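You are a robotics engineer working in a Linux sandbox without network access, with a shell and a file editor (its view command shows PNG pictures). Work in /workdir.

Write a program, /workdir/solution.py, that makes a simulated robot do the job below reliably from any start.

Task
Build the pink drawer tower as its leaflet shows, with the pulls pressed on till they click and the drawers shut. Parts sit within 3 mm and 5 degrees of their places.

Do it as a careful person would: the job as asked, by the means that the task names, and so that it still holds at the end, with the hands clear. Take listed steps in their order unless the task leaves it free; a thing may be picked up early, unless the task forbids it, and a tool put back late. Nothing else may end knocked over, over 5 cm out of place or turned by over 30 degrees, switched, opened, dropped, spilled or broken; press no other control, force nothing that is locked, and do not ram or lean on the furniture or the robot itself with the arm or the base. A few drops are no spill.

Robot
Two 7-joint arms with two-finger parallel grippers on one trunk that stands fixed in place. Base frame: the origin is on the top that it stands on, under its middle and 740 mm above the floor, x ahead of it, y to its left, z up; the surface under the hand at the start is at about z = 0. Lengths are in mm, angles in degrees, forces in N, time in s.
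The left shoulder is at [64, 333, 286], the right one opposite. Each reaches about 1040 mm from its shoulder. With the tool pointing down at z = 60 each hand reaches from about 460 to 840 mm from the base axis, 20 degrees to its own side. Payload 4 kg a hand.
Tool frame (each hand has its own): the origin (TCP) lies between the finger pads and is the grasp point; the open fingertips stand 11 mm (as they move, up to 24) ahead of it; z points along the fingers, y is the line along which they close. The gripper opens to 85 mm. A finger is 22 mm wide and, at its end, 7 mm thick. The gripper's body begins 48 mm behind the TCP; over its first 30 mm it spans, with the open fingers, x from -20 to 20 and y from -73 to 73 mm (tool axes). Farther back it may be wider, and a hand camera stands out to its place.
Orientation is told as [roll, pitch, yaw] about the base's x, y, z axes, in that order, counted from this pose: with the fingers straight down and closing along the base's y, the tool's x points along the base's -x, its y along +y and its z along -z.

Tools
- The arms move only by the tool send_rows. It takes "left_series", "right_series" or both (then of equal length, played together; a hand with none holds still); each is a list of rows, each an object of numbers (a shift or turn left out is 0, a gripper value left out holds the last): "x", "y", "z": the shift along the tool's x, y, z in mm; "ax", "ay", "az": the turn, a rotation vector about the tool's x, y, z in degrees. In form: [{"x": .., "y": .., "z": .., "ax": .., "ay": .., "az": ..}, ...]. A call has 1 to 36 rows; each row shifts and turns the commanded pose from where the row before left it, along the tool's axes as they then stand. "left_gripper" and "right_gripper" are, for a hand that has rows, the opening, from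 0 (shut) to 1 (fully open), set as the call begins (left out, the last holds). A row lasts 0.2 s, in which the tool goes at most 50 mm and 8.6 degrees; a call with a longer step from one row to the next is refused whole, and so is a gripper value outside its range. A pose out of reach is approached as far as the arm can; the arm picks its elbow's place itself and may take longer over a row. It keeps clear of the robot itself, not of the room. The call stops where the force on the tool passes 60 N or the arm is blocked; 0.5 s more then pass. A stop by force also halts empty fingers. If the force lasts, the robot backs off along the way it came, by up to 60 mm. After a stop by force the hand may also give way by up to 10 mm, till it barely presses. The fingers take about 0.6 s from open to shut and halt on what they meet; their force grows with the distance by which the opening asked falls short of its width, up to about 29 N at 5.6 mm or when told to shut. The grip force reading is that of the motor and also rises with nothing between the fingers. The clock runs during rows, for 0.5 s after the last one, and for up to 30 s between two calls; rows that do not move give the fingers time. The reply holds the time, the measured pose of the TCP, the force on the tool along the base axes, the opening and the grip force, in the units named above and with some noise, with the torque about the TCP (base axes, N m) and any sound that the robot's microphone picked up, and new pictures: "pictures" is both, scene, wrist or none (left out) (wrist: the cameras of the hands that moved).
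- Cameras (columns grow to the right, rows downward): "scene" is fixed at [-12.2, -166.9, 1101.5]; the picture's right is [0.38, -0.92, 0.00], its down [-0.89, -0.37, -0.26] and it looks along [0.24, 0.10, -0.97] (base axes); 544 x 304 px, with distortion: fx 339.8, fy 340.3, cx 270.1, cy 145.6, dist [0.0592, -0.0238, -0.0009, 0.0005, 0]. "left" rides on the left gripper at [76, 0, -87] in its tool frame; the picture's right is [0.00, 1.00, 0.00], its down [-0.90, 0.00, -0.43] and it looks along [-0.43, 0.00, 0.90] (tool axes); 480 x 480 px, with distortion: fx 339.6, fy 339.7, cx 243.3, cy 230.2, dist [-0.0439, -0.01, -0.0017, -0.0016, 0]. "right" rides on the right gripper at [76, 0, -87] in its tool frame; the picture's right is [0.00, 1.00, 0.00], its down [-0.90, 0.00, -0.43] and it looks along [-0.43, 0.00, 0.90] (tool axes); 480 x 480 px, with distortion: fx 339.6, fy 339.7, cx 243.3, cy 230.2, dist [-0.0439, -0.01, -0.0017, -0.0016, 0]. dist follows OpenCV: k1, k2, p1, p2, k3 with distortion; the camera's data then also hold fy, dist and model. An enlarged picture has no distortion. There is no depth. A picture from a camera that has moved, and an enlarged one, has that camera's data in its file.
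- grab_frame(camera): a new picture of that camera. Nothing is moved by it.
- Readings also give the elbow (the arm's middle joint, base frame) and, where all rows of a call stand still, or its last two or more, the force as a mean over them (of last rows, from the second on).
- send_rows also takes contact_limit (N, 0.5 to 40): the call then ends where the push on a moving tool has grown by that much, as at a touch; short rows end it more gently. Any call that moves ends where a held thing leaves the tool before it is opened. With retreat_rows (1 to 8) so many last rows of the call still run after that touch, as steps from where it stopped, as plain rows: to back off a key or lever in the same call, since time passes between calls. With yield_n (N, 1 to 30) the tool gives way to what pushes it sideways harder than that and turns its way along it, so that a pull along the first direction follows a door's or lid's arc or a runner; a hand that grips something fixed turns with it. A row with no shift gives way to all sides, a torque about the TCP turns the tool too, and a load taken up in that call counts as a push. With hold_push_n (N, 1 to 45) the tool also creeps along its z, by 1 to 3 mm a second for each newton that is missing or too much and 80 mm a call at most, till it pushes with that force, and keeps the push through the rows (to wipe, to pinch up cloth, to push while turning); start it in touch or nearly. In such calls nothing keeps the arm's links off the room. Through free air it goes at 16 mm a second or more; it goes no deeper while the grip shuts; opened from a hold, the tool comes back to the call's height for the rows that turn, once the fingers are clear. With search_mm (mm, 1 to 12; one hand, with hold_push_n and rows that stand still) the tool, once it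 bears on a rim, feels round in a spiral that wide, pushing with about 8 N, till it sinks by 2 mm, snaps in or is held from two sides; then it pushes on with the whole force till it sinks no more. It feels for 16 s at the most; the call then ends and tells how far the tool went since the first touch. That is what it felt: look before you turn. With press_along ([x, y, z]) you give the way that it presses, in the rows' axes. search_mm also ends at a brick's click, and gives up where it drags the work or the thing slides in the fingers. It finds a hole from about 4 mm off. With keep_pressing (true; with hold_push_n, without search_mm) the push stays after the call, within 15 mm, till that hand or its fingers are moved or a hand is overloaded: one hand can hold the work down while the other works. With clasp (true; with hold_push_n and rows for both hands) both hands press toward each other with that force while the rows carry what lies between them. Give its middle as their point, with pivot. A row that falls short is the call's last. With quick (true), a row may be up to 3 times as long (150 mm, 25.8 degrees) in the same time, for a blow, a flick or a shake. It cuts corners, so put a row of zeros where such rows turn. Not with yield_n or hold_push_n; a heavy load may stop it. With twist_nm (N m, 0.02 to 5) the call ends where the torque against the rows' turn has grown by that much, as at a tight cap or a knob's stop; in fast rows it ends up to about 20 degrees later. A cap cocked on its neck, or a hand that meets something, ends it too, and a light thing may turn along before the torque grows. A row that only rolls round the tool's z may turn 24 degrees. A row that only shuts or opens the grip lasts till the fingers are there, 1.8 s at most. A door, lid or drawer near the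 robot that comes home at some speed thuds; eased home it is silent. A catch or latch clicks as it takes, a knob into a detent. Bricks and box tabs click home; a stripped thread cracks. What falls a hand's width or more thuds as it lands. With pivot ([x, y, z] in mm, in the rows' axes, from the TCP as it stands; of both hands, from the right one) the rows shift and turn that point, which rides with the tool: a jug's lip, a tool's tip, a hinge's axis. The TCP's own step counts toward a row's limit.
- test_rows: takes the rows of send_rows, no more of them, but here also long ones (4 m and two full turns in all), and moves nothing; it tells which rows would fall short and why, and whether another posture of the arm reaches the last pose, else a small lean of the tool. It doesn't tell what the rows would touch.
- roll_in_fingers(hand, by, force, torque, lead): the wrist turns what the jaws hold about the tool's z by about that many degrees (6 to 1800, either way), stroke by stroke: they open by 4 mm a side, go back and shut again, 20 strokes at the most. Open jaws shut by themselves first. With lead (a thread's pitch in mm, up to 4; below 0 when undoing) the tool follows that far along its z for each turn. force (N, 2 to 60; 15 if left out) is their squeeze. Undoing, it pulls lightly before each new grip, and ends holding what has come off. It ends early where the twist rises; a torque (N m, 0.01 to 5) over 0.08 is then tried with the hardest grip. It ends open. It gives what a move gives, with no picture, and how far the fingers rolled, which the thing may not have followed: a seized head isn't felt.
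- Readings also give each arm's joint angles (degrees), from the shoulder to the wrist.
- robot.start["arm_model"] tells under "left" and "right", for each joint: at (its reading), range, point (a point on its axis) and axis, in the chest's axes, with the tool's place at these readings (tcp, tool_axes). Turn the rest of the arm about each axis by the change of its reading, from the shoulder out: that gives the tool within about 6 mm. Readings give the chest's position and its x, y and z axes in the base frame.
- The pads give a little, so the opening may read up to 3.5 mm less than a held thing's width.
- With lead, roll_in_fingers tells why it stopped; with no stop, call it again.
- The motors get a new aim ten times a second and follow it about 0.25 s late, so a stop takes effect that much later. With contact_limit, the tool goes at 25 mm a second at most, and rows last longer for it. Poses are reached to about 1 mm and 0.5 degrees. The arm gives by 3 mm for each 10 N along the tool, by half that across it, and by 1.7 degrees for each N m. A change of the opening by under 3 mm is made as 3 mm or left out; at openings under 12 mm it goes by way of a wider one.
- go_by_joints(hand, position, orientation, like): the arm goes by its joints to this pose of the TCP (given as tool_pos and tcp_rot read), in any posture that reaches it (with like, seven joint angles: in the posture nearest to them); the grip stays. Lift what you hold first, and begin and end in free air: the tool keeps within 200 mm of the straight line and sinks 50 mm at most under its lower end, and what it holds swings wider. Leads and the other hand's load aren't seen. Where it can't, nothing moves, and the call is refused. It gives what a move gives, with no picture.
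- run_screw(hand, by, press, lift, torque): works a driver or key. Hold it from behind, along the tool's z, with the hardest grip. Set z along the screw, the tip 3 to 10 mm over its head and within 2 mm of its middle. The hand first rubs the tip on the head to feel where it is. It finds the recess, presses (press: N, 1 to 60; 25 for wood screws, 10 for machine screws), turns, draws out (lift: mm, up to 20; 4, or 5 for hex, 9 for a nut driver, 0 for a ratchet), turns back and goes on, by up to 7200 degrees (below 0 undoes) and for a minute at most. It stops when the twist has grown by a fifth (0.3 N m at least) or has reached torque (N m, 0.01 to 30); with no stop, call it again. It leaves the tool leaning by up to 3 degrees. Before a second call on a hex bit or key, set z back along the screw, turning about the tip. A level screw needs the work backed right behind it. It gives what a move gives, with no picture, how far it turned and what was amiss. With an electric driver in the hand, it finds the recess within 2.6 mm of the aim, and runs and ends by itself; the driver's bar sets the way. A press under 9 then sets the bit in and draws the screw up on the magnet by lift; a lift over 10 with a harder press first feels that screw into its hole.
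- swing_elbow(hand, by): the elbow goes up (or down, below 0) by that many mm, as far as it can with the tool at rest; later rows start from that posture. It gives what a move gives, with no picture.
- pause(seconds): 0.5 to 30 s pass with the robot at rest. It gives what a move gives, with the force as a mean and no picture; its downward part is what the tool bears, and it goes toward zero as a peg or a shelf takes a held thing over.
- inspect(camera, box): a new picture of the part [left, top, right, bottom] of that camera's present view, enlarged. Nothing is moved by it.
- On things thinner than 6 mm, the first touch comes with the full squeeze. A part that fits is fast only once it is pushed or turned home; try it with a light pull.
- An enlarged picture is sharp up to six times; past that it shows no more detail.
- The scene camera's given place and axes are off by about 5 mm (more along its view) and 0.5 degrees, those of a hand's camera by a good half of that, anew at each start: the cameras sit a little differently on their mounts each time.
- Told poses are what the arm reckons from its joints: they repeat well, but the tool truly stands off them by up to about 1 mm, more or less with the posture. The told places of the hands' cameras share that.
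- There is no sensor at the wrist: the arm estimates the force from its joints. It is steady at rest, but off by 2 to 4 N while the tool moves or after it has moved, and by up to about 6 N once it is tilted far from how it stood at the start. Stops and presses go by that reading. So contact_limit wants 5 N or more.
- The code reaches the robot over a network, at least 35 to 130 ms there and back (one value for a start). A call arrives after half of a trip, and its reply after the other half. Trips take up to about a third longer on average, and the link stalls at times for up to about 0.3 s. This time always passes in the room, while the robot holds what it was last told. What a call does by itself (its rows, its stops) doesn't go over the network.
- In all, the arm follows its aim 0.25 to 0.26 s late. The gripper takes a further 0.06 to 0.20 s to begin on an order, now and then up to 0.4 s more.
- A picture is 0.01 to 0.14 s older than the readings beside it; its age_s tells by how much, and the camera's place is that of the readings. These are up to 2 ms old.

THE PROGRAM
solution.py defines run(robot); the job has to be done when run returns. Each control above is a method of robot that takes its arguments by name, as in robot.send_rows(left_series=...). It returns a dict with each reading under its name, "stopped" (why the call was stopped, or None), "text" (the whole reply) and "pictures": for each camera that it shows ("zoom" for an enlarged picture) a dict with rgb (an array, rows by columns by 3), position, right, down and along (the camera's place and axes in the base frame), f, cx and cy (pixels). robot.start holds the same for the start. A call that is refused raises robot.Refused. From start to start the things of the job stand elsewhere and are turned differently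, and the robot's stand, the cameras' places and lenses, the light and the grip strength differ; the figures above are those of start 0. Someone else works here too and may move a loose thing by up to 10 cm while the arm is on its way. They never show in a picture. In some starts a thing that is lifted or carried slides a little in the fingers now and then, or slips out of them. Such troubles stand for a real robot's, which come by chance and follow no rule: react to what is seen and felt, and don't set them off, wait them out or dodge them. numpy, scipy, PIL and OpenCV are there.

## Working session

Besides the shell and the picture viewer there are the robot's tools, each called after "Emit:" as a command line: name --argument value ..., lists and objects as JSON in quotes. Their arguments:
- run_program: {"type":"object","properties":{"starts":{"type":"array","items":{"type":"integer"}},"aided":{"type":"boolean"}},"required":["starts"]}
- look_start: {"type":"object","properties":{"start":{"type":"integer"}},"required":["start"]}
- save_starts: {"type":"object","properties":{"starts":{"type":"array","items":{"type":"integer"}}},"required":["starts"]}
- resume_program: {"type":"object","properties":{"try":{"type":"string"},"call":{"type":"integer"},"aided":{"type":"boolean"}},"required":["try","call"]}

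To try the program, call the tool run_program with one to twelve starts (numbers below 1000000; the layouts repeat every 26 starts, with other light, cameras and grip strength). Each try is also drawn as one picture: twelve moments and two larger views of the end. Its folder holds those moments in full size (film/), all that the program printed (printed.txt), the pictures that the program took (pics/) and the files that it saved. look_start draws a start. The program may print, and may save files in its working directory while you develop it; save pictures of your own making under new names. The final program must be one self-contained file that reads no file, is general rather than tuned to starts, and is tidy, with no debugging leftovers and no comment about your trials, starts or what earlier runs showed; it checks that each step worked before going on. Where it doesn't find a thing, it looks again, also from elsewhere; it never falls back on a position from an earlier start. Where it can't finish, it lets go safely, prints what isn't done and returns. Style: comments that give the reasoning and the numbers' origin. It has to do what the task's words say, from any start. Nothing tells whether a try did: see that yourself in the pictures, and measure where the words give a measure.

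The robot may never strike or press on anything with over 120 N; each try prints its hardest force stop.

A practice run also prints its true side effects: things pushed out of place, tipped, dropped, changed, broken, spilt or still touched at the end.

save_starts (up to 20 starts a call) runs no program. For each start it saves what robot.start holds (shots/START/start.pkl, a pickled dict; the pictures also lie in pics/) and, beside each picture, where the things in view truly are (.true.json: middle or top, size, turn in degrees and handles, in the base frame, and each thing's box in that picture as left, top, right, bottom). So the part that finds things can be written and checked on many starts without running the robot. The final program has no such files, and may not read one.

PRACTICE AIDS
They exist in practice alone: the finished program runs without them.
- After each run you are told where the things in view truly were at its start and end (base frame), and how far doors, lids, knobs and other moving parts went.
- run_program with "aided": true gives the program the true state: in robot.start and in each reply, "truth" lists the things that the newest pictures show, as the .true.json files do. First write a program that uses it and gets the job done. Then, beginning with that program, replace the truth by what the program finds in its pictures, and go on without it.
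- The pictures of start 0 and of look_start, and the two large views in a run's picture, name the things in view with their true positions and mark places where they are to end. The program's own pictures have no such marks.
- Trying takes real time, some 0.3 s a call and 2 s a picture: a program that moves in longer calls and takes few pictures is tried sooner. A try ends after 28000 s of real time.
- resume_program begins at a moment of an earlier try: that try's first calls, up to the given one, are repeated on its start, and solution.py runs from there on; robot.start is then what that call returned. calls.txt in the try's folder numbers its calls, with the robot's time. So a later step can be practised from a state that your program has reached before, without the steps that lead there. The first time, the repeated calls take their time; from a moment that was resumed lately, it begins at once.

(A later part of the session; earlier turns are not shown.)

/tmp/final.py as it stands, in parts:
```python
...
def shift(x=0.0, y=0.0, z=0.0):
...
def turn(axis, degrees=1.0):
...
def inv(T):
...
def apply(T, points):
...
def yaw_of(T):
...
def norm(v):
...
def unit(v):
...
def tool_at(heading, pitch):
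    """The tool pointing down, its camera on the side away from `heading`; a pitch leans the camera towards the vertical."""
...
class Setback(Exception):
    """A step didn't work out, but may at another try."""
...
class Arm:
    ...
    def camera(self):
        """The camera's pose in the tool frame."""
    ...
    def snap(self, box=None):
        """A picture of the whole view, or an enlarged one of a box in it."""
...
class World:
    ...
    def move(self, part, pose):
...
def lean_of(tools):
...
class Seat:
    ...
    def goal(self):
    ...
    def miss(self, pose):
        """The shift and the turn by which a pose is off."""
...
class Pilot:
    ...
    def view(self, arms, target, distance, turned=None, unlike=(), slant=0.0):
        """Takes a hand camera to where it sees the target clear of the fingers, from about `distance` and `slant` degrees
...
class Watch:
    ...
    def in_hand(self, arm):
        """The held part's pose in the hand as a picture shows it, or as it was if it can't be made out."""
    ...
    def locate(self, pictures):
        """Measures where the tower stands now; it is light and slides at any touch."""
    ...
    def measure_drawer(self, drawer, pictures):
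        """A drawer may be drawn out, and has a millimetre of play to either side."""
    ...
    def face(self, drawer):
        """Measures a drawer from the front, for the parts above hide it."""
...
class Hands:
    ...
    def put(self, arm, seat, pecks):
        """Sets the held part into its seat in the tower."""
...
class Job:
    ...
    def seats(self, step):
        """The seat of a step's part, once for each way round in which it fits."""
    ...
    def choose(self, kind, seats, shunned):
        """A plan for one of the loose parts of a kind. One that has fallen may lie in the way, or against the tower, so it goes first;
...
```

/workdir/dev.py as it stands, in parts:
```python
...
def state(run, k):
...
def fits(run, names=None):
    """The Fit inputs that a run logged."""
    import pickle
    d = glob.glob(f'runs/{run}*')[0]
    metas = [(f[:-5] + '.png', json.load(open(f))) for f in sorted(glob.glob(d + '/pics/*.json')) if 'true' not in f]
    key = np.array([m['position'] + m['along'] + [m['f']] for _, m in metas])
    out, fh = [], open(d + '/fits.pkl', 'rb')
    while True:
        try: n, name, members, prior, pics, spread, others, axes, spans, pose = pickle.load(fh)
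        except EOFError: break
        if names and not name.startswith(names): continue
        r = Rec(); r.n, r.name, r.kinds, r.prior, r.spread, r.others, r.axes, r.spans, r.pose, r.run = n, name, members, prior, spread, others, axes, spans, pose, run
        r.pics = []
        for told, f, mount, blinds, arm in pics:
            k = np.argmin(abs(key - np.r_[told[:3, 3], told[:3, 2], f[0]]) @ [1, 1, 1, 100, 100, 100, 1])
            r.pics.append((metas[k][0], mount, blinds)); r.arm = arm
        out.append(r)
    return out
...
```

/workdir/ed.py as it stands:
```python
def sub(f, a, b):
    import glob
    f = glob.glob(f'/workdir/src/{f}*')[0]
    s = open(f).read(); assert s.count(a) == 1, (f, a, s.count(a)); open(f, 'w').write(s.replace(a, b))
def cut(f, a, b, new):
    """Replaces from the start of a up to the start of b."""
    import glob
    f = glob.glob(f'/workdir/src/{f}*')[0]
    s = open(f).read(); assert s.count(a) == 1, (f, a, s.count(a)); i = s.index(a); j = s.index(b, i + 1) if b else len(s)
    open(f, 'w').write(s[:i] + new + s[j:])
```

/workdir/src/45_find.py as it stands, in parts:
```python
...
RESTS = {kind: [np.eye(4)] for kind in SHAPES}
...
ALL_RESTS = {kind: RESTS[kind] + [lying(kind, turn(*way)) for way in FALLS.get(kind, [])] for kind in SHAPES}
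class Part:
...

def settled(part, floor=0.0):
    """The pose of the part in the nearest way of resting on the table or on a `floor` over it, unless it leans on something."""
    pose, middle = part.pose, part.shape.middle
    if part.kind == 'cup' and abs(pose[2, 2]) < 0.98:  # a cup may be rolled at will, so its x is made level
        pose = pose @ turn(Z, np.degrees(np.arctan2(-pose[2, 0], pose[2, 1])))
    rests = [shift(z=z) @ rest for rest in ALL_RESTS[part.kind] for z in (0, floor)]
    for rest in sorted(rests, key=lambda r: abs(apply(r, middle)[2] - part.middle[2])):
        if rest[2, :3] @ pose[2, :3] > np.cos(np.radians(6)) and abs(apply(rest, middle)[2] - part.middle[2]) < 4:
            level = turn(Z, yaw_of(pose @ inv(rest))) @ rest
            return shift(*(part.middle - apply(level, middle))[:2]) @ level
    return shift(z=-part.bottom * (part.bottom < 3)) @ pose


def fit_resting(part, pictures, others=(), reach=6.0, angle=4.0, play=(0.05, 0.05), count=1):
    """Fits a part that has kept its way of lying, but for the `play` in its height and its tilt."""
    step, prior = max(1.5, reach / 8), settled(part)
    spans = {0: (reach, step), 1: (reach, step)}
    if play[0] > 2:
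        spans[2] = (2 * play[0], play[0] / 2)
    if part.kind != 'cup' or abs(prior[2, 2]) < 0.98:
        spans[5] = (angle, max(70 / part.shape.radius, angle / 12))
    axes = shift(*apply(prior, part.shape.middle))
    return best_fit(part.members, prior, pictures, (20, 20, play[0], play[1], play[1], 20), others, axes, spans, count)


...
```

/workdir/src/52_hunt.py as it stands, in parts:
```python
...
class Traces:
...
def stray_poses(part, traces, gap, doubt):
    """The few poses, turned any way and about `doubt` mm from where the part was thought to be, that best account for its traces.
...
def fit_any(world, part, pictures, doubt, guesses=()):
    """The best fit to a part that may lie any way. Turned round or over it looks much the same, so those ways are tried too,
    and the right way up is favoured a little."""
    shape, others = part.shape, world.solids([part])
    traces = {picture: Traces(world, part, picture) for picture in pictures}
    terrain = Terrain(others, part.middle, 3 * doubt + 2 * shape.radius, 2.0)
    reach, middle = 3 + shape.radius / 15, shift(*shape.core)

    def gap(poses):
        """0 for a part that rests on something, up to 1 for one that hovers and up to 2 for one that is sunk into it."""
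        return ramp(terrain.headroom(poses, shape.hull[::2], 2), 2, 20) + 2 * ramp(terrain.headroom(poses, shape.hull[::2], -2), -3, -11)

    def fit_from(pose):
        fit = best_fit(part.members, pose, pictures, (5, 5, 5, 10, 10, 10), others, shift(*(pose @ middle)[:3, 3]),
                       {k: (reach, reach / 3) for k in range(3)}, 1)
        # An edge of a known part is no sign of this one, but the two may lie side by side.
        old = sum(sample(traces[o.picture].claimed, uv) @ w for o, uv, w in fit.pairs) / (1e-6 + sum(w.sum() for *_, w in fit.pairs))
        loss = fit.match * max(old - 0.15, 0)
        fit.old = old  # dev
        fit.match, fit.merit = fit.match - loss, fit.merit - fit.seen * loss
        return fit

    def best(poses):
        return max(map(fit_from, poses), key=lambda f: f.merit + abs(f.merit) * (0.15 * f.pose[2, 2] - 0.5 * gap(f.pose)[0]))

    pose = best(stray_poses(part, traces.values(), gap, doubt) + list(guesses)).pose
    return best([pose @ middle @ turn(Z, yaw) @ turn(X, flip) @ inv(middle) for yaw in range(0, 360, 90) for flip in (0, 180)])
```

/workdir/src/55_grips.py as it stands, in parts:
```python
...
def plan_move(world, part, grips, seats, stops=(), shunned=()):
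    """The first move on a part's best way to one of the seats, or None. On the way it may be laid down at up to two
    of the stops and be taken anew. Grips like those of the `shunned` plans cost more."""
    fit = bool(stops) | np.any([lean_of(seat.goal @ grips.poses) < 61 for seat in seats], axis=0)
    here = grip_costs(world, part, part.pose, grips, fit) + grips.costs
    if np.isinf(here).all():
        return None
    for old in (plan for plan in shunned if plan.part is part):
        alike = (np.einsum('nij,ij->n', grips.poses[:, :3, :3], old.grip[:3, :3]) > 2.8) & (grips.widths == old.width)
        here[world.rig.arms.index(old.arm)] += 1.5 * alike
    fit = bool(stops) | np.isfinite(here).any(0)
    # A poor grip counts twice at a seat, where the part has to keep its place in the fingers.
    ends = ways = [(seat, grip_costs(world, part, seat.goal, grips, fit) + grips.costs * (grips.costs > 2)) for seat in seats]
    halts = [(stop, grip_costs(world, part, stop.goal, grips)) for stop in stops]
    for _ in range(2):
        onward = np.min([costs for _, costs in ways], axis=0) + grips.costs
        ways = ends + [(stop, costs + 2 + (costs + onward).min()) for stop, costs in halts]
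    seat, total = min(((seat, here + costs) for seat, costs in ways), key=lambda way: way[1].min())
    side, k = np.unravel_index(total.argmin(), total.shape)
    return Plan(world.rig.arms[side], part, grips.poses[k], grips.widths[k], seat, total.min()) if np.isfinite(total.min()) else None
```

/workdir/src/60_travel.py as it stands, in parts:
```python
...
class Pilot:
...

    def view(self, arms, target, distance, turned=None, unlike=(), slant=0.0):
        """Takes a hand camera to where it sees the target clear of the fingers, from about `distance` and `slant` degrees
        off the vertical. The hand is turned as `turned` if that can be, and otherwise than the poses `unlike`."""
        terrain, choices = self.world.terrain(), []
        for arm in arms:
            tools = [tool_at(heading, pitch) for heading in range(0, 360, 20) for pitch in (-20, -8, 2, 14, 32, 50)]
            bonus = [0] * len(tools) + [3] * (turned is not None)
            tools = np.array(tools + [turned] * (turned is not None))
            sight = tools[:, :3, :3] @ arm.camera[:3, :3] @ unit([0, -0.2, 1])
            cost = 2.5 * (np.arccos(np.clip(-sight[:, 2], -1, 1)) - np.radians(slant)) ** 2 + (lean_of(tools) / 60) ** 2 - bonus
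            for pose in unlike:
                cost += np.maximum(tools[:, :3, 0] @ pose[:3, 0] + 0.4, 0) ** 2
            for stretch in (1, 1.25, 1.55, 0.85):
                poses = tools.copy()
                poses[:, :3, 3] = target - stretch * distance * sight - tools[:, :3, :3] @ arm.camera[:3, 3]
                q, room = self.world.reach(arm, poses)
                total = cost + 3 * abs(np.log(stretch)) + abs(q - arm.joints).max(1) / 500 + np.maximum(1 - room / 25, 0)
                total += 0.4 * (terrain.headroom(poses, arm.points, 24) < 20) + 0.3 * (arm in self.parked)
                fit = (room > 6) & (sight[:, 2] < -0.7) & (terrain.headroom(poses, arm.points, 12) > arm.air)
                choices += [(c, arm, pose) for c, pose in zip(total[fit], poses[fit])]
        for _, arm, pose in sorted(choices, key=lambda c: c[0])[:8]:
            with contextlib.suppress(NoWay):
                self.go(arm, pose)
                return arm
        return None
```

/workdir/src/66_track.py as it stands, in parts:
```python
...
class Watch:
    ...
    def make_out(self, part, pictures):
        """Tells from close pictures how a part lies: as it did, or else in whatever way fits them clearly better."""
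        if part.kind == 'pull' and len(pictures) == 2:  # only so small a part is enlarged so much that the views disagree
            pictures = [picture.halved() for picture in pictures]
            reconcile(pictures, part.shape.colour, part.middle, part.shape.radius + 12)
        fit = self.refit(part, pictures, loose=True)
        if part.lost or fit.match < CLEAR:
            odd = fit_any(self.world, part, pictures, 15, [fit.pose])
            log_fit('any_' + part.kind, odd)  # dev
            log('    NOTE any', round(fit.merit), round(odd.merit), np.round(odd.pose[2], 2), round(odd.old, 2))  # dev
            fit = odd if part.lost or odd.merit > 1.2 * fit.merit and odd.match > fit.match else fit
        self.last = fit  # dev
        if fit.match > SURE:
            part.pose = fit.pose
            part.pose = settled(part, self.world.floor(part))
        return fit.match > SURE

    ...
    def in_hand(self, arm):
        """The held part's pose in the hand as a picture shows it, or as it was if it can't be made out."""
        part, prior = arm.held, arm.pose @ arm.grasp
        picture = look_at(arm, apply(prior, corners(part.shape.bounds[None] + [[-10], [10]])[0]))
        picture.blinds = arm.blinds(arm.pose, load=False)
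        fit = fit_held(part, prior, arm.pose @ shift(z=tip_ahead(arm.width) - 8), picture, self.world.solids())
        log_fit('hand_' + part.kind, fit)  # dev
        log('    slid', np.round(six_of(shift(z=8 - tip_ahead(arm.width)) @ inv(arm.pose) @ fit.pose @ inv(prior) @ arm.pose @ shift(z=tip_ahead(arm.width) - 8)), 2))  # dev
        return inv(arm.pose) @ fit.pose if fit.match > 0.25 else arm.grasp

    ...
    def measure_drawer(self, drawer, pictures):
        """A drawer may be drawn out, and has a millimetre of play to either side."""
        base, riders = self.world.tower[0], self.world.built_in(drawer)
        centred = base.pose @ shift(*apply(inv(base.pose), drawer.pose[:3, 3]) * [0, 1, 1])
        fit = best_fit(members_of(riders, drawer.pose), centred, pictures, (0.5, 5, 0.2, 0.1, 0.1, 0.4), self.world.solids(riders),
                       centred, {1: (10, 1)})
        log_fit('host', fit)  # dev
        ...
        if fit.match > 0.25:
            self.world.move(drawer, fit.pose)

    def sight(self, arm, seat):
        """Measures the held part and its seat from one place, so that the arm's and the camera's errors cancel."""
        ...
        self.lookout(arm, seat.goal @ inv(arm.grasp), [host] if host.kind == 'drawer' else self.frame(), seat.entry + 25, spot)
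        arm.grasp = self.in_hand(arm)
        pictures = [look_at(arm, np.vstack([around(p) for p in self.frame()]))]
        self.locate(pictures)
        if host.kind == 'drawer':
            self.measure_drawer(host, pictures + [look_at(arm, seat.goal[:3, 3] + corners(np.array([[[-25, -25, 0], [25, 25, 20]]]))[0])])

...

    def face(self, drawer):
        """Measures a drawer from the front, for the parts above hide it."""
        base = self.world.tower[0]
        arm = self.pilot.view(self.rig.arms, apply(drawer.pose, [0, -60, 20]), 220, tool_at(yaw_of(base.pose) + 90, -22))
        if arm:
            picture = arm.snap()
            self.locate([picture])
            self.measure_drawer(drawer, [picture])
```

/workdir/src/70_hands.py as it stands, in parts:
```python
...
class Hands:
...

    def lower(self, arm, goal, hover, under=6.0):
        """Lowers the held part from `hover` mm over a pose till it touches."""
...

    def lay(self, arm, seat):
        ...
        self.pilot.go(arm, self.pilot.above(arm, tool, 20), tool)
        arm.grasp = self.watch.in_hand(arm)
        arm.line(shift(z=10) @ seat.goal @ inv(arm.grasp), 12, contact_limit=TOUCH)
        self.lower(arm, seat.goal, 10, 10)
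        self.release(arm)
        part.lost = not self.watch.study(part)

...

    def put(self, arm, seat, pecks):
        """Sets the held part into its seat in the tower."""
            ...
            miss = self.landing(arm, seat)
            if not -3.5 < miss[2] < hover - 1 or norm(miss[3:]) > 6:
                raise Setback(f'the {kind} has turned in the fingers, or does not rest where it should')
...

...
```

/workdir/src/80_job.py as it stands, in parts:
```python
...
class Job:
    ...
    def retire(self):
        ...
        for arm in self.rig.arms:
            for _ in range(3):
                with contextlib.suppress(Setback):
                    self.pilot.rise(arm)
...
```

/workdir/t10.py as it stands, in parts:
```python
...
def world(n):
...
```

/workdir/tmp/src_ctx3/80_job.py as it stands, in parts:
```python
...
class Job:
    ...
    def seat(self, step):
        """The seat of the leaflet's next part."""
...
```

```bash
cd /workdir && cat > /tmp/e3.py <<'EOF'
from ed import *
cut('45', "def settled(part", "def fit_resting", '''def levelled(part, rest):
    """The part's pose tipped into a way of resting, with its middle over the same spot."""
    level = turn(Z, yaw_of(part.pose @ inv(rest))) @ rest
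    return shift(*(part.middle - apply(level, part.shape.middle))[:2]) @ level


def settled(part, floor=0.0):
    """The pose of the part in the nearest way of resting on the table or on a `floor` over it, unless it leans on something."""
    pose, middle = part.pose, part.shape.middle
    if part.kind == 'pull' and pose[2, 2] > 0.95 and part.bottom < 3:  # it can't stand on its stem
        return levelled(part, RESTS['pull'][0])
    if part.kind == 'cup' and abs(pose[2, 2]) < 0.98:  # a cup may be rolled at will, so its x is made level
        pose = pose @ turn(Z, np.degrees(np.arctan2(-pose[2, 0], pose[2, 1])))
    rests = [shift(z=z) @ rest for rest in ALL_RESTS[part.kind] for z in (0, floor)]
    for rest in sorted(rests, key=lambda r: abs(apply(r, middle)[2] - part.middle[2])):
        if rest[2, :3] @ pose[2, :3] > np.cos(np.radians(6)) and abs(apply(rest, middle)[2] - part.middle[2]) < 4:
            return levelled(Part(part.kind, pose), rest)
    return shift(z=-part.bottom * (part.bottom < 3)) @ pose


''')
cut('52', "    pose = best(stray_poses(", None, '''    pose = best(stray_poses(part, traces.values(), gap, doubt) + list(guesses)).pose
    turned = [pose @ middle @ turn(Z, yaw) @ turn(X, flip) @ inv(middle) for yaw in range(0, 360, 90) for flip in (0, 180)]
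    tipped = [levelled(Part(part.kind, pose), rest) for rest in ALL_RESTS[part.kind] if rest[2, :3] @ pose[2, :3] > 0.7]
    return best(turned + tipped)
''')
sub('52', '''Turned round or over it looks much the same, so those ways are tried too,
    and the right way up is favoured a little."""''', '''Turned round, turned over or tipped it looks much the same,
    so those ways are tried too, and the right way up is favoured a little."""''')
sub('66', "        if part.kind == 'pull' and len(pictures) == 2:  # only so small a part is enlarged so much that the views disagree",
          "        if part.kind in ('pull', 'cup') and len(pictures) == 2:  # only small parts are enlarged so much that the views disagree")
cut('60', "    def view(self, arms,", "            for pose in unlike:", '''    def view(self, arms, target, distance, unlike=(), slant=0.0, toward=(0, 0, 0)):
        """Takes a hand camera to where it sees the target clear of the fingers, from about `distance`, and `slant` degrees
        off the vertical, if it can be `toward` some side. The hand is turned otherwise than in the poses `unlike`."""
        terrain, choices = self.world.terrain(), []
        tools = np.array([tool_at(heading, pitch) for heading in range(0, 360, 20) for pitch in (-20, -8, 2, 14, 32, 50)])
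        for arm in arms:
            sight = tools[:, :3, :3] @ arm.camera[:3, :3] @ unit([0, -0.2, 1])
            cost = 2.5 * (np.arccos(np.clip(-sight[:, 2], -1, 1)) - np.radians(slant)) ** 2
            cost += (lean_of(tools) / 60) ** 2 - 6 * sight @ toward
''')
cut('66', "    def face(self, drawer):", None, '''    def face(self, drawer):
        """Measures a drawer from the front, for the parts above hide it."""
        poses = []
        while len(poses) < 3:
            arm = self.pilot.view(self.rig.arms, apply(drawer.pose, [0, -60, 20]), 220, poses, 35, drawer.pose[:3, 1])
            if arm is None:
                break
            poses.append(arm.pose)
            picture = arm.snap()
            self.locate([picture])
            if self.measure_drawer(drawer, [picture]):
                break
''')
sub('66', '''has a millimetre of play to either side."""''', '''has a millimetre of play to either side. Returns whether it was seen."""''')
sub('66', '''            self.world.move(drawer, fit.pose)
''', '''            self.world.move(drawer, fit.pose)
        return fit.match > 0.25
''')
sub('66', '''"""The held part's pose in the hand as a picture shows it, or as it was if it can't be made out."""''', '''"""The held part's pose in the hand as a picture shows it, or None if it can't be made out."""''')
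sub('66', "if fit.match > 0.25 else arm.grasp", "if fit.match > 0.28 else None")
sub('66', "        arm.grasp = self.in_hand(arm)\n", '''        grasp = self.in_hand(arm)
        if grasp is None:
            raise Setback(f'the {arm.held.kind} does not lie in the fingers as it should')
        arm.grasp = grasp
''')
sub('70', "        arm.grasp = self.watch.in_hand(arm)\n", '''        grasp = self.watch.in_hand(arm)
        arm.grasp = arm.grasp if grasp is None else grasp
''')
cut('70', "        grasp = self.watch.in_hand(arm)\n        felt, seen", "    def put(", '''        felt, grasp = seat.miss(arm.pose @ arm.grasp), self.watch.in_hand(arm)
        if grasp is None or seat.miss(arm.pose @ grasp)[2] < -3.5:  # it can't have sunk into the tower
            return felt
        arm.grasp, seen = grasp, seat.miss(arm.pose @ grasp)
        return seen if norm(seen - felt) > 2.5 else felt

''')
sub('70', "hover, under=6.0):", "hover, under=8.0):")
sub('70', "if not -3.5 < miss[2] < hover - 1", "if not -6 < miss[2] < hover - 1")
EOF
PYTHONPATH=/workdir python3 /tmp/e3.py && grep -n "pilot.view(" src/*.py | cut -c1-170 && ./build.sh && timeout 550 python3 t30.py a 029_start173:135,138 029_start178:138,143,141 029_start158:4
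```

```text
src/65_survey.py:39:                    looker = self.pilot.view([arm], node, self.HEIGHT) or self.pilot.view([self.rig.other(arm)], node, self.HEIGHT)
src/65_survey.py:110:            while len(poses) < 4 and self.pilot.view([arm], plate.middle, 230, unlike=poses):
src/66_track.py:78:            arm = self.pilot.view(arms, part.middle, 150 + part.shape.radius, unlike=poses, slant=18)
src/66_track.py:138:                arm = self.pilot.view(self.rig.free_arms, spot, 380, unlike=poses[-1:], slant=10)
src/66_track.py:196:        arm = self.pilot.view(self.rig.free_arms, spot, 330)
src/66_track.py:287:            arm = len(poses) < 3 and self.pilot.view(self.rig.free_arms, part.middle, 220, unlike=poses)
src/66_track.py:301:            arm = self.pilot.view(self.rig.arms, apply(drawer.pose, [0, -60, 20]), 220, poses, 35, drawer.pose[:3, 1])
173 135 see_pull False 0.0 [ -0.97   0.15  -0.21 198.64] 9
173 138 see_pull False 0.0 [ -0.31  -0.04  -0.95 185.93] 9
178 138 see_cup True 0.52 [-0.    0.    1.   -0.66] 6
178 143 see_cup True 0.51 [-0.01 -0.    1.   -0.76] 6
158 4 see_pull False 0.0 [ -0.44  -0.26  -0.86 185.48] 4
```

```bash
cd /workdir && sed -i 's|k = np.argmin(abs(key - np.r_\[told\[:3, 3\], told\[:3, 2\], f\[0\]\]) @ \[1, 1, 1, 100, 100, 100, 1\])|k = np.argmin(np.minimum(*(abs(key - np.r_[told[:3, 3], told[:3, 2], s * f[0]]) @ [1, 1, 1, 100, 100, 100, 1] for s in (1, 2))))|' dev.py && timeout 550 python3 t30.py a 029_start173:135,138,153,162 029_start158:4,123,127
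```

```text
173 135 see_pull True 0.7 [0.02 0.47 0.88 6.99] 12
173 138 see_pull True 0.74 [0.   0.47 0.89 7.37] 10
173 153 see_pull True 0.59 [-0.28 -0.78  0.56  9.57] 10
173 162 see_pull False 0.34 [-0.34 -0.88  0.32  7.19] 11
158 4 see_pull True 0.68 [-0.42  0.23  0.88  6.14] 10
158 123 see_pull True 0.6 [-0.03 -1.   -0.01  3.52] 14
158 127 see_pull True 0.57 [-0.05 -1.   -0.04  3.45] 11
```

```bash
cd /workdir && cat > /tmp/e4.py <<'EOF'
from ed import *
sub('55', "laid down at up to two\n", "laid down at up to three\n")
sub('55', "    for _ in range(2):\n        onward", "    for _ in range(3):\n        onward")
EOF
PYTHONPATH=/workdir python3 /tmp/e4.py && ./build.sh && W=200 ./lg 029_start173 16 16 | grep PLAN | cut -c13- | tail -9 && cat > t40.py <<'EOF'
import sys, time
from dev import *
S.log = lambda *a: None
run = '029_start173'
job = state(run, 16); w = job.world
part = [p for p in w.loose if p.kind == 'pull'][0]
for r in fits(run, 'see_pull'):
    if r.n in map(int, sys.argv[1:]):
        part.pose = r.pose; part.pose = S.settled(part); t = time.time()
        plan = job.choose('pull', job.seats(15), [])
        print(r.n, part.middle, part.pose[2], plan.arm.name, plan.width, round(plan.cost, 2), S.lean_of(plan.part.pose @ plan.grip), plan.seat.goal[2], time.time() - t, flush=True)
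EOF
timeout 500 python3 t40.py 172 176 180 184
```

```text
PLAN pull [308. -94. 13.] right width 28.0 cost 11.2 leans 20 20 STOP at [372. 53. 15. 72. 33. -60.]
PLAN pull [307. -97. 10.] left width 30.0 cost 11.82 leans 0 0 STOP at [364. 50. 11. 151. -97. -0.]
PLAN pull [369. 50. 10.] right width 22.0 cost 9.6 leans 0 0 STOP at [364. 50. 11. 151. -97. -0.]
PLAN pull [370. 52. 10.] right width 22.0 cost 9.6 leans 0 0 STOP at [364. 50. 11. 156. -91. -0.]
PLAN pull [368. 52. 10.] left width 22.0 cost 9.68 leans 0 0 STOP at [364. 50. 11. 157. -89. -0.]
PLAN pull [370. 50. 10.] left width 22.0 cost 9.74 leans 0 0 STOP at [368. 47. 11. 180. -1. -0.]
PLAN pull [366. 50. 10.] left width 26.0 cost 11.35 leans 52 38 STOP at [368. 52. 16. 90. 0. 0.]
PLAN pull [366. 61. 11.] left width 26.0 cost 5.7 leans 23 37 STOP at [368. 52. 8. 30. 0. 0.]
PLAN pull [368. 47. 7.] right width 26.0 cost 1.63 leans 23 7 
172 [368.57  50.43   9.5 ] [ 0.   0.  -1.  10.5] right 26.0 13.48 0.0 [ 0.   0.  -1.  10.5] 85.37371921539307
176 [369.86  52.43   9.5 ] [ 0.   0.  -1.  10.5] right 26.0 13.44 0.0 [ 0.   0.  -1.  10.5] 62.58126902580261
180 [368.28  52.48   9.5 ] [ 0.   0.  -1.  10.5] right 26.0 13.44 0.0 [ 0.   0.  -1.  10.5] 48.98767137527466
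184 [369.84  50.09   9.5 ] [ 0.   0.  -1.  10.5] right 26.0 13.44 0.0 [ 0.   0.  -1.  10.5] 46.262442111968994
```

```bash
cd /workdir && grep -n '.\{131,\}' src/[0-8]*.py | grep -v '# dev$' | sed 's|src/||' | cut -c1-200
```

```text
30_vision.py:162:            return size / (size + 0.03) * (size >= 0.7 * cv2.dilate(size, np.ones((3, 3), np.uint8))), 0.5 * np.arctan2(2 * xy, xx - yy)
30_vision.py:177:    that shows, for a patch of colour at the `spot` has to begin and end alike in both pictures; their cameras are moved till it does."""
30_vision.py:181:    first, second = (ndimage.gaussian_filter1d(np.minimum(sample(p.colour(colour), p.project(grid)).sum(1), 4), 2, order=1) for p in pictures)
30_vision.py:319:    that is `seen`, the share of it that was found (`match`), the `oddness` of the pose, and a `merit` by which to compare fits."""
30_vision.py:340:            self.pose = tidy(here @ nudge(np.linalg.solve(stiffness + pulls @ J, pulls @ offset - stiffness @ off)) @ inv(to_axes))
40_robot.py:33:    """What of the gripper hides things from its own camera, which sees past the slim outer links and the palm's round shoulder."""
40_robot.py:99:                miss = np.c_[pose[:3, 3] - tool[:, :3, 3], Rotation.from_matrix(pose[:3, :3] @ tool[:, :3, :3].transpose(0, 2, 1)).as_rotvec()]
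40_robot.py:128:        ends = [points[:, 0] * [1, 1, 0]] + [points[:, k] for k in (1, 3, 5, 6)] + [apply_each(tool, p) for p in ([50, 0, -120], [0, 0, -20])]
40_robot.py:147:        steps = int(max(way / 30, abs(q[1] - q[0]).max() / 8, (abs(q[1] - q[0]) @ [1, 0, 0, 0, 1, 0, 1] + norm(rotvec(inv(a) @ b))) / 16)) + 1
45_find.py:21:# More such ways, for a part that has fallen over and takes two quarter turns to set upright. Stood on its stem, a pull falls forward.
45_find.py:25:FALLS = dict(wall=[(Z, 0), (Y, 90), (Y, -90)], divider=[(Z, 0), (X, 90), (X, -90)], drawer=[(Y, 90), (Y, -90), (X, -90), (X, 180)],
45_find.py:196:        if worth > 0 and sum(p.kind == part.kind for p in known + found) < KIT[part.kind] and not any(map(part.overlaps, known + found)):
50_world.py:59:            self.distances = self.CELL * cv2.distanceTransform(np.uint8(self.heights < self.UNSEEN), cv2.DIST_L2, cv2.DIST_MASK_PRECISE)
50_world.py:65:        hit = np.any([sample(self.heights, (picture.on_level(uv, z)[..., :2] - self.CORNER) / self.CELL) > z + 10 for z in (0, 40, 90, 150)], axis=0)
50_world.py:102:            rest = cv2.warpAffine(cv2.morphologyEx(relief.heights, cv2.MORPH_CLOSE, np.ones((2, 2))), to_relief, self.heights.shape,
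52_hunt.py:7:    """What one picture shows of a part that may lie anyhow: its colour, and the patches and edges that nothing known accounts for."""
52_hunt.py:17:                o = Outline(other.members, other.pose, picture, [p.solid for p in known if 0 < norm(p.middle - other.middle) < 100])
52_hunt.py:45:            size = np.linalg.det(spread.transpose(0, 2, 1) @ spread / len(points)).clip(0) ** 0.25  # the more of a patch it fills, the better
52_hunt.py:55:    # Each pose puts some point of the part on a spot at which all pictures show a patch. Half of them lie about level on some face.
52_hunt.py:60:    faces = Rotation.from_rotvec(dice.uniform(0, 2 * np.pi, (count, 1)) * Z) * Rotation.create_group('O')[dice.integers(24, size=count)]
52_hunt.py:64:    poses[:, :3, 3] = dice.choice(spots, count, p=odds / odds.sum()) - (poses[:, :3, :3] @ dice.choice(points, count)[..., None])[..., 0]
52_hunt.py:91:        return ramp(terrain.headroom(poses, shape.hull[::2], 2), 2, 20) + 2 * ramp(terrain.headroom(poses, shape.hull[::2], -2), -3, -11)
52_hunt.py:97:        old = sum(sample(traces[o.picture].claimed, uv) @ w for o, uv, w in fit.pairs) / (1e-6 + sum(w.sum() for *_, w in fit.pairs))
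55_grips.py:15:    top=[(flat(0, -4.5, 11), (11, 9.2, 5), 0), (flat(0, 21.2, 11), (11, 34.8, 5), -0.1), (flat(0, -49.2, 11), (15, 6.8, 5), -0.4)],
55_grips.py:73:                    yield frame @ tool @ shift(z=tip - tip_ahead(2 * half_y)), 2 * half_y, 0.01 * abs(offset) - bonus - np.log(min(share, 1))
55_grips.py:99:            yield inv(part.pose) @ tool @ shift(offset, middle, tip - tip_ahead(width)), width, 3 + (abs(offset) - tip + width) / 10
55_grips.py:123:        level = shift(z=400) @ turn(unit(np.cross(ways[first], Z)), np.degrees(np.arccos(min(1, ways[first, 2])))) @ shift(*-pose[:3, 3])
55_grips.py:125:        tests = [(around, tools, shut[shut[:, 2] > shut[:, 2].max() - 1], 1.5, 0.8, np.inf), (itself, level @ tools, apart, 1.5, 0.8, np.inf),
55_grips.py:126:                 (around, tools, apart, 1.5, 0.8, np.inf), (around, tools, shut, 1.5, 0.8, np.inf), (around, tools, WRIST_POINTS, 8, 6, np.inf),
55_grips.py:127:                 (around, tools, apart, 4, 0.8, 0.4), (around, tools, apart, 10, 0.8, 0.15), (around, tools, WRIST_POINTS, 25, 20, 0.4)]
55_grips.py:139:    _, first, back = np.unique(np.round(tools.reshape(-1, 16) / ([0.01, 0.01, 0.01, 12] * 4)), axis=0, return_index=True, return_inverse=True)
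55_grips.py:201:    return Plan(world.rig.arms[side], part, grips.poses[k], grips.widths[k], seat, total.min()) if np.isfinite(total.min()) else None
60_travel.py:26:            self.rig.call('go_by_joints', hand=arm.name, position=pose[:3, 3].tolist(), orientation=angles.tolist(), like=q.tolist())
60_travel.py:30:        """The lowest way to the goal that keeps well over everything: up, round the shoulder and down, if need be with the hand upright.
60_travel.py:37:            return room.min() > min(1, room[0] - 1) and np.all(abs(np.diff(q[:, 6])) < 60) and terrain.headroom(poses, points, margin).min() >= air
60_travel.py:74:                          for bearing in range(-50, 110, 10) for radius, z in ((290, 420), (380, 420), (380, 560)) for roll in (-90, 0, 90)])
60_travel.py:77:        fit = (room > 10) & (terrain.headroom(spots, other.points, 24) > 30) & (gaps > (air + 5 if other in self.parked else min(air, 20) - 5))
60_travel.py:89:        """For each posture: through how many of the poses the elbow stays high and off the walls, and the joints off their ends."""
65_survey.py:39:                    looker = self.pilot.view([arm], node, self.HEIGHT) or self.pilot.view([self.rig.other(arm)], node, self.HEIGHT)
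65_survey.py:92:        world.parts += [rack for rack in racks if not any(norm(rack.middle - p.middle) < 4 for p in world.parts if p.kind == 'rack')]
65_survey.py:113:            trials = [[fit_resting(p, [picture], reach=12, play=(6, 0.5), count=2) for picture in pictures] for p in turnings(plate)[::2]]
66_track.py:124:            part = min((p for p in missed if p.lost and p.kind == found.kind), key=lambda p: norm(p.middle - found.middle), default=None)
66_track.py:215:        fit = best_fit(members_of(riders, drawer.pose), centred, pictures, (0.5, 5, 0.2, 0.1, 0.1, 0.4), self.world.solids(riders),
66_track.py:234:            self.measure_drawer(host, pictures + [look_at(arm, seat.goal[:3, 3] + corners(np.array([[[-25, -25, 0], [25, 25, 20]]]))[0])])
66_track.py:240:        fit = best_fit(members_of(group, host.pose), host.pose, [arm.snap()], (2, 2, 0.5, 0.1, 0.1, 0.5), self.world.solids(group),
70_hands.py:120:                   for arm in self.rig.arms for cost, tool in zip(reach_cost(self.world, arm, tools)[fit], tools[fit]) if cost < np.inf]
80_job.py:48:        rests = STOPS[kind] + [lying(kind, turn(*way)) for way in HALFWAYS.get(kind, [])] + [as_it_lies(part)] * part.lies(ALL_RESTS)
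80_job.py:68:        """A plan for one of the loose parts of a kind. One that has fallen may lie in the way, or against the tower, so it goes first;
80_job.py:72:        urgent = [p for p in parts if not p.lies(RESTS) or np.all(abs(apply(inv(base.pose) @ p.pose, p.shape.hull)[:, :2]) < (56, 80), axis=1).any()]
80_job.py:122:                if costs[k] < 5 and terrain.headroom(tools[k], WRIST_POINTS, 8) > 6 and terrain.headroom(tools[k], finger_points(arm.width), 4) > -4:
80_job.py:131:        """Builds in the part of the first step that is open. A part that is still in the hand gets up to three goes at its seat."""
```

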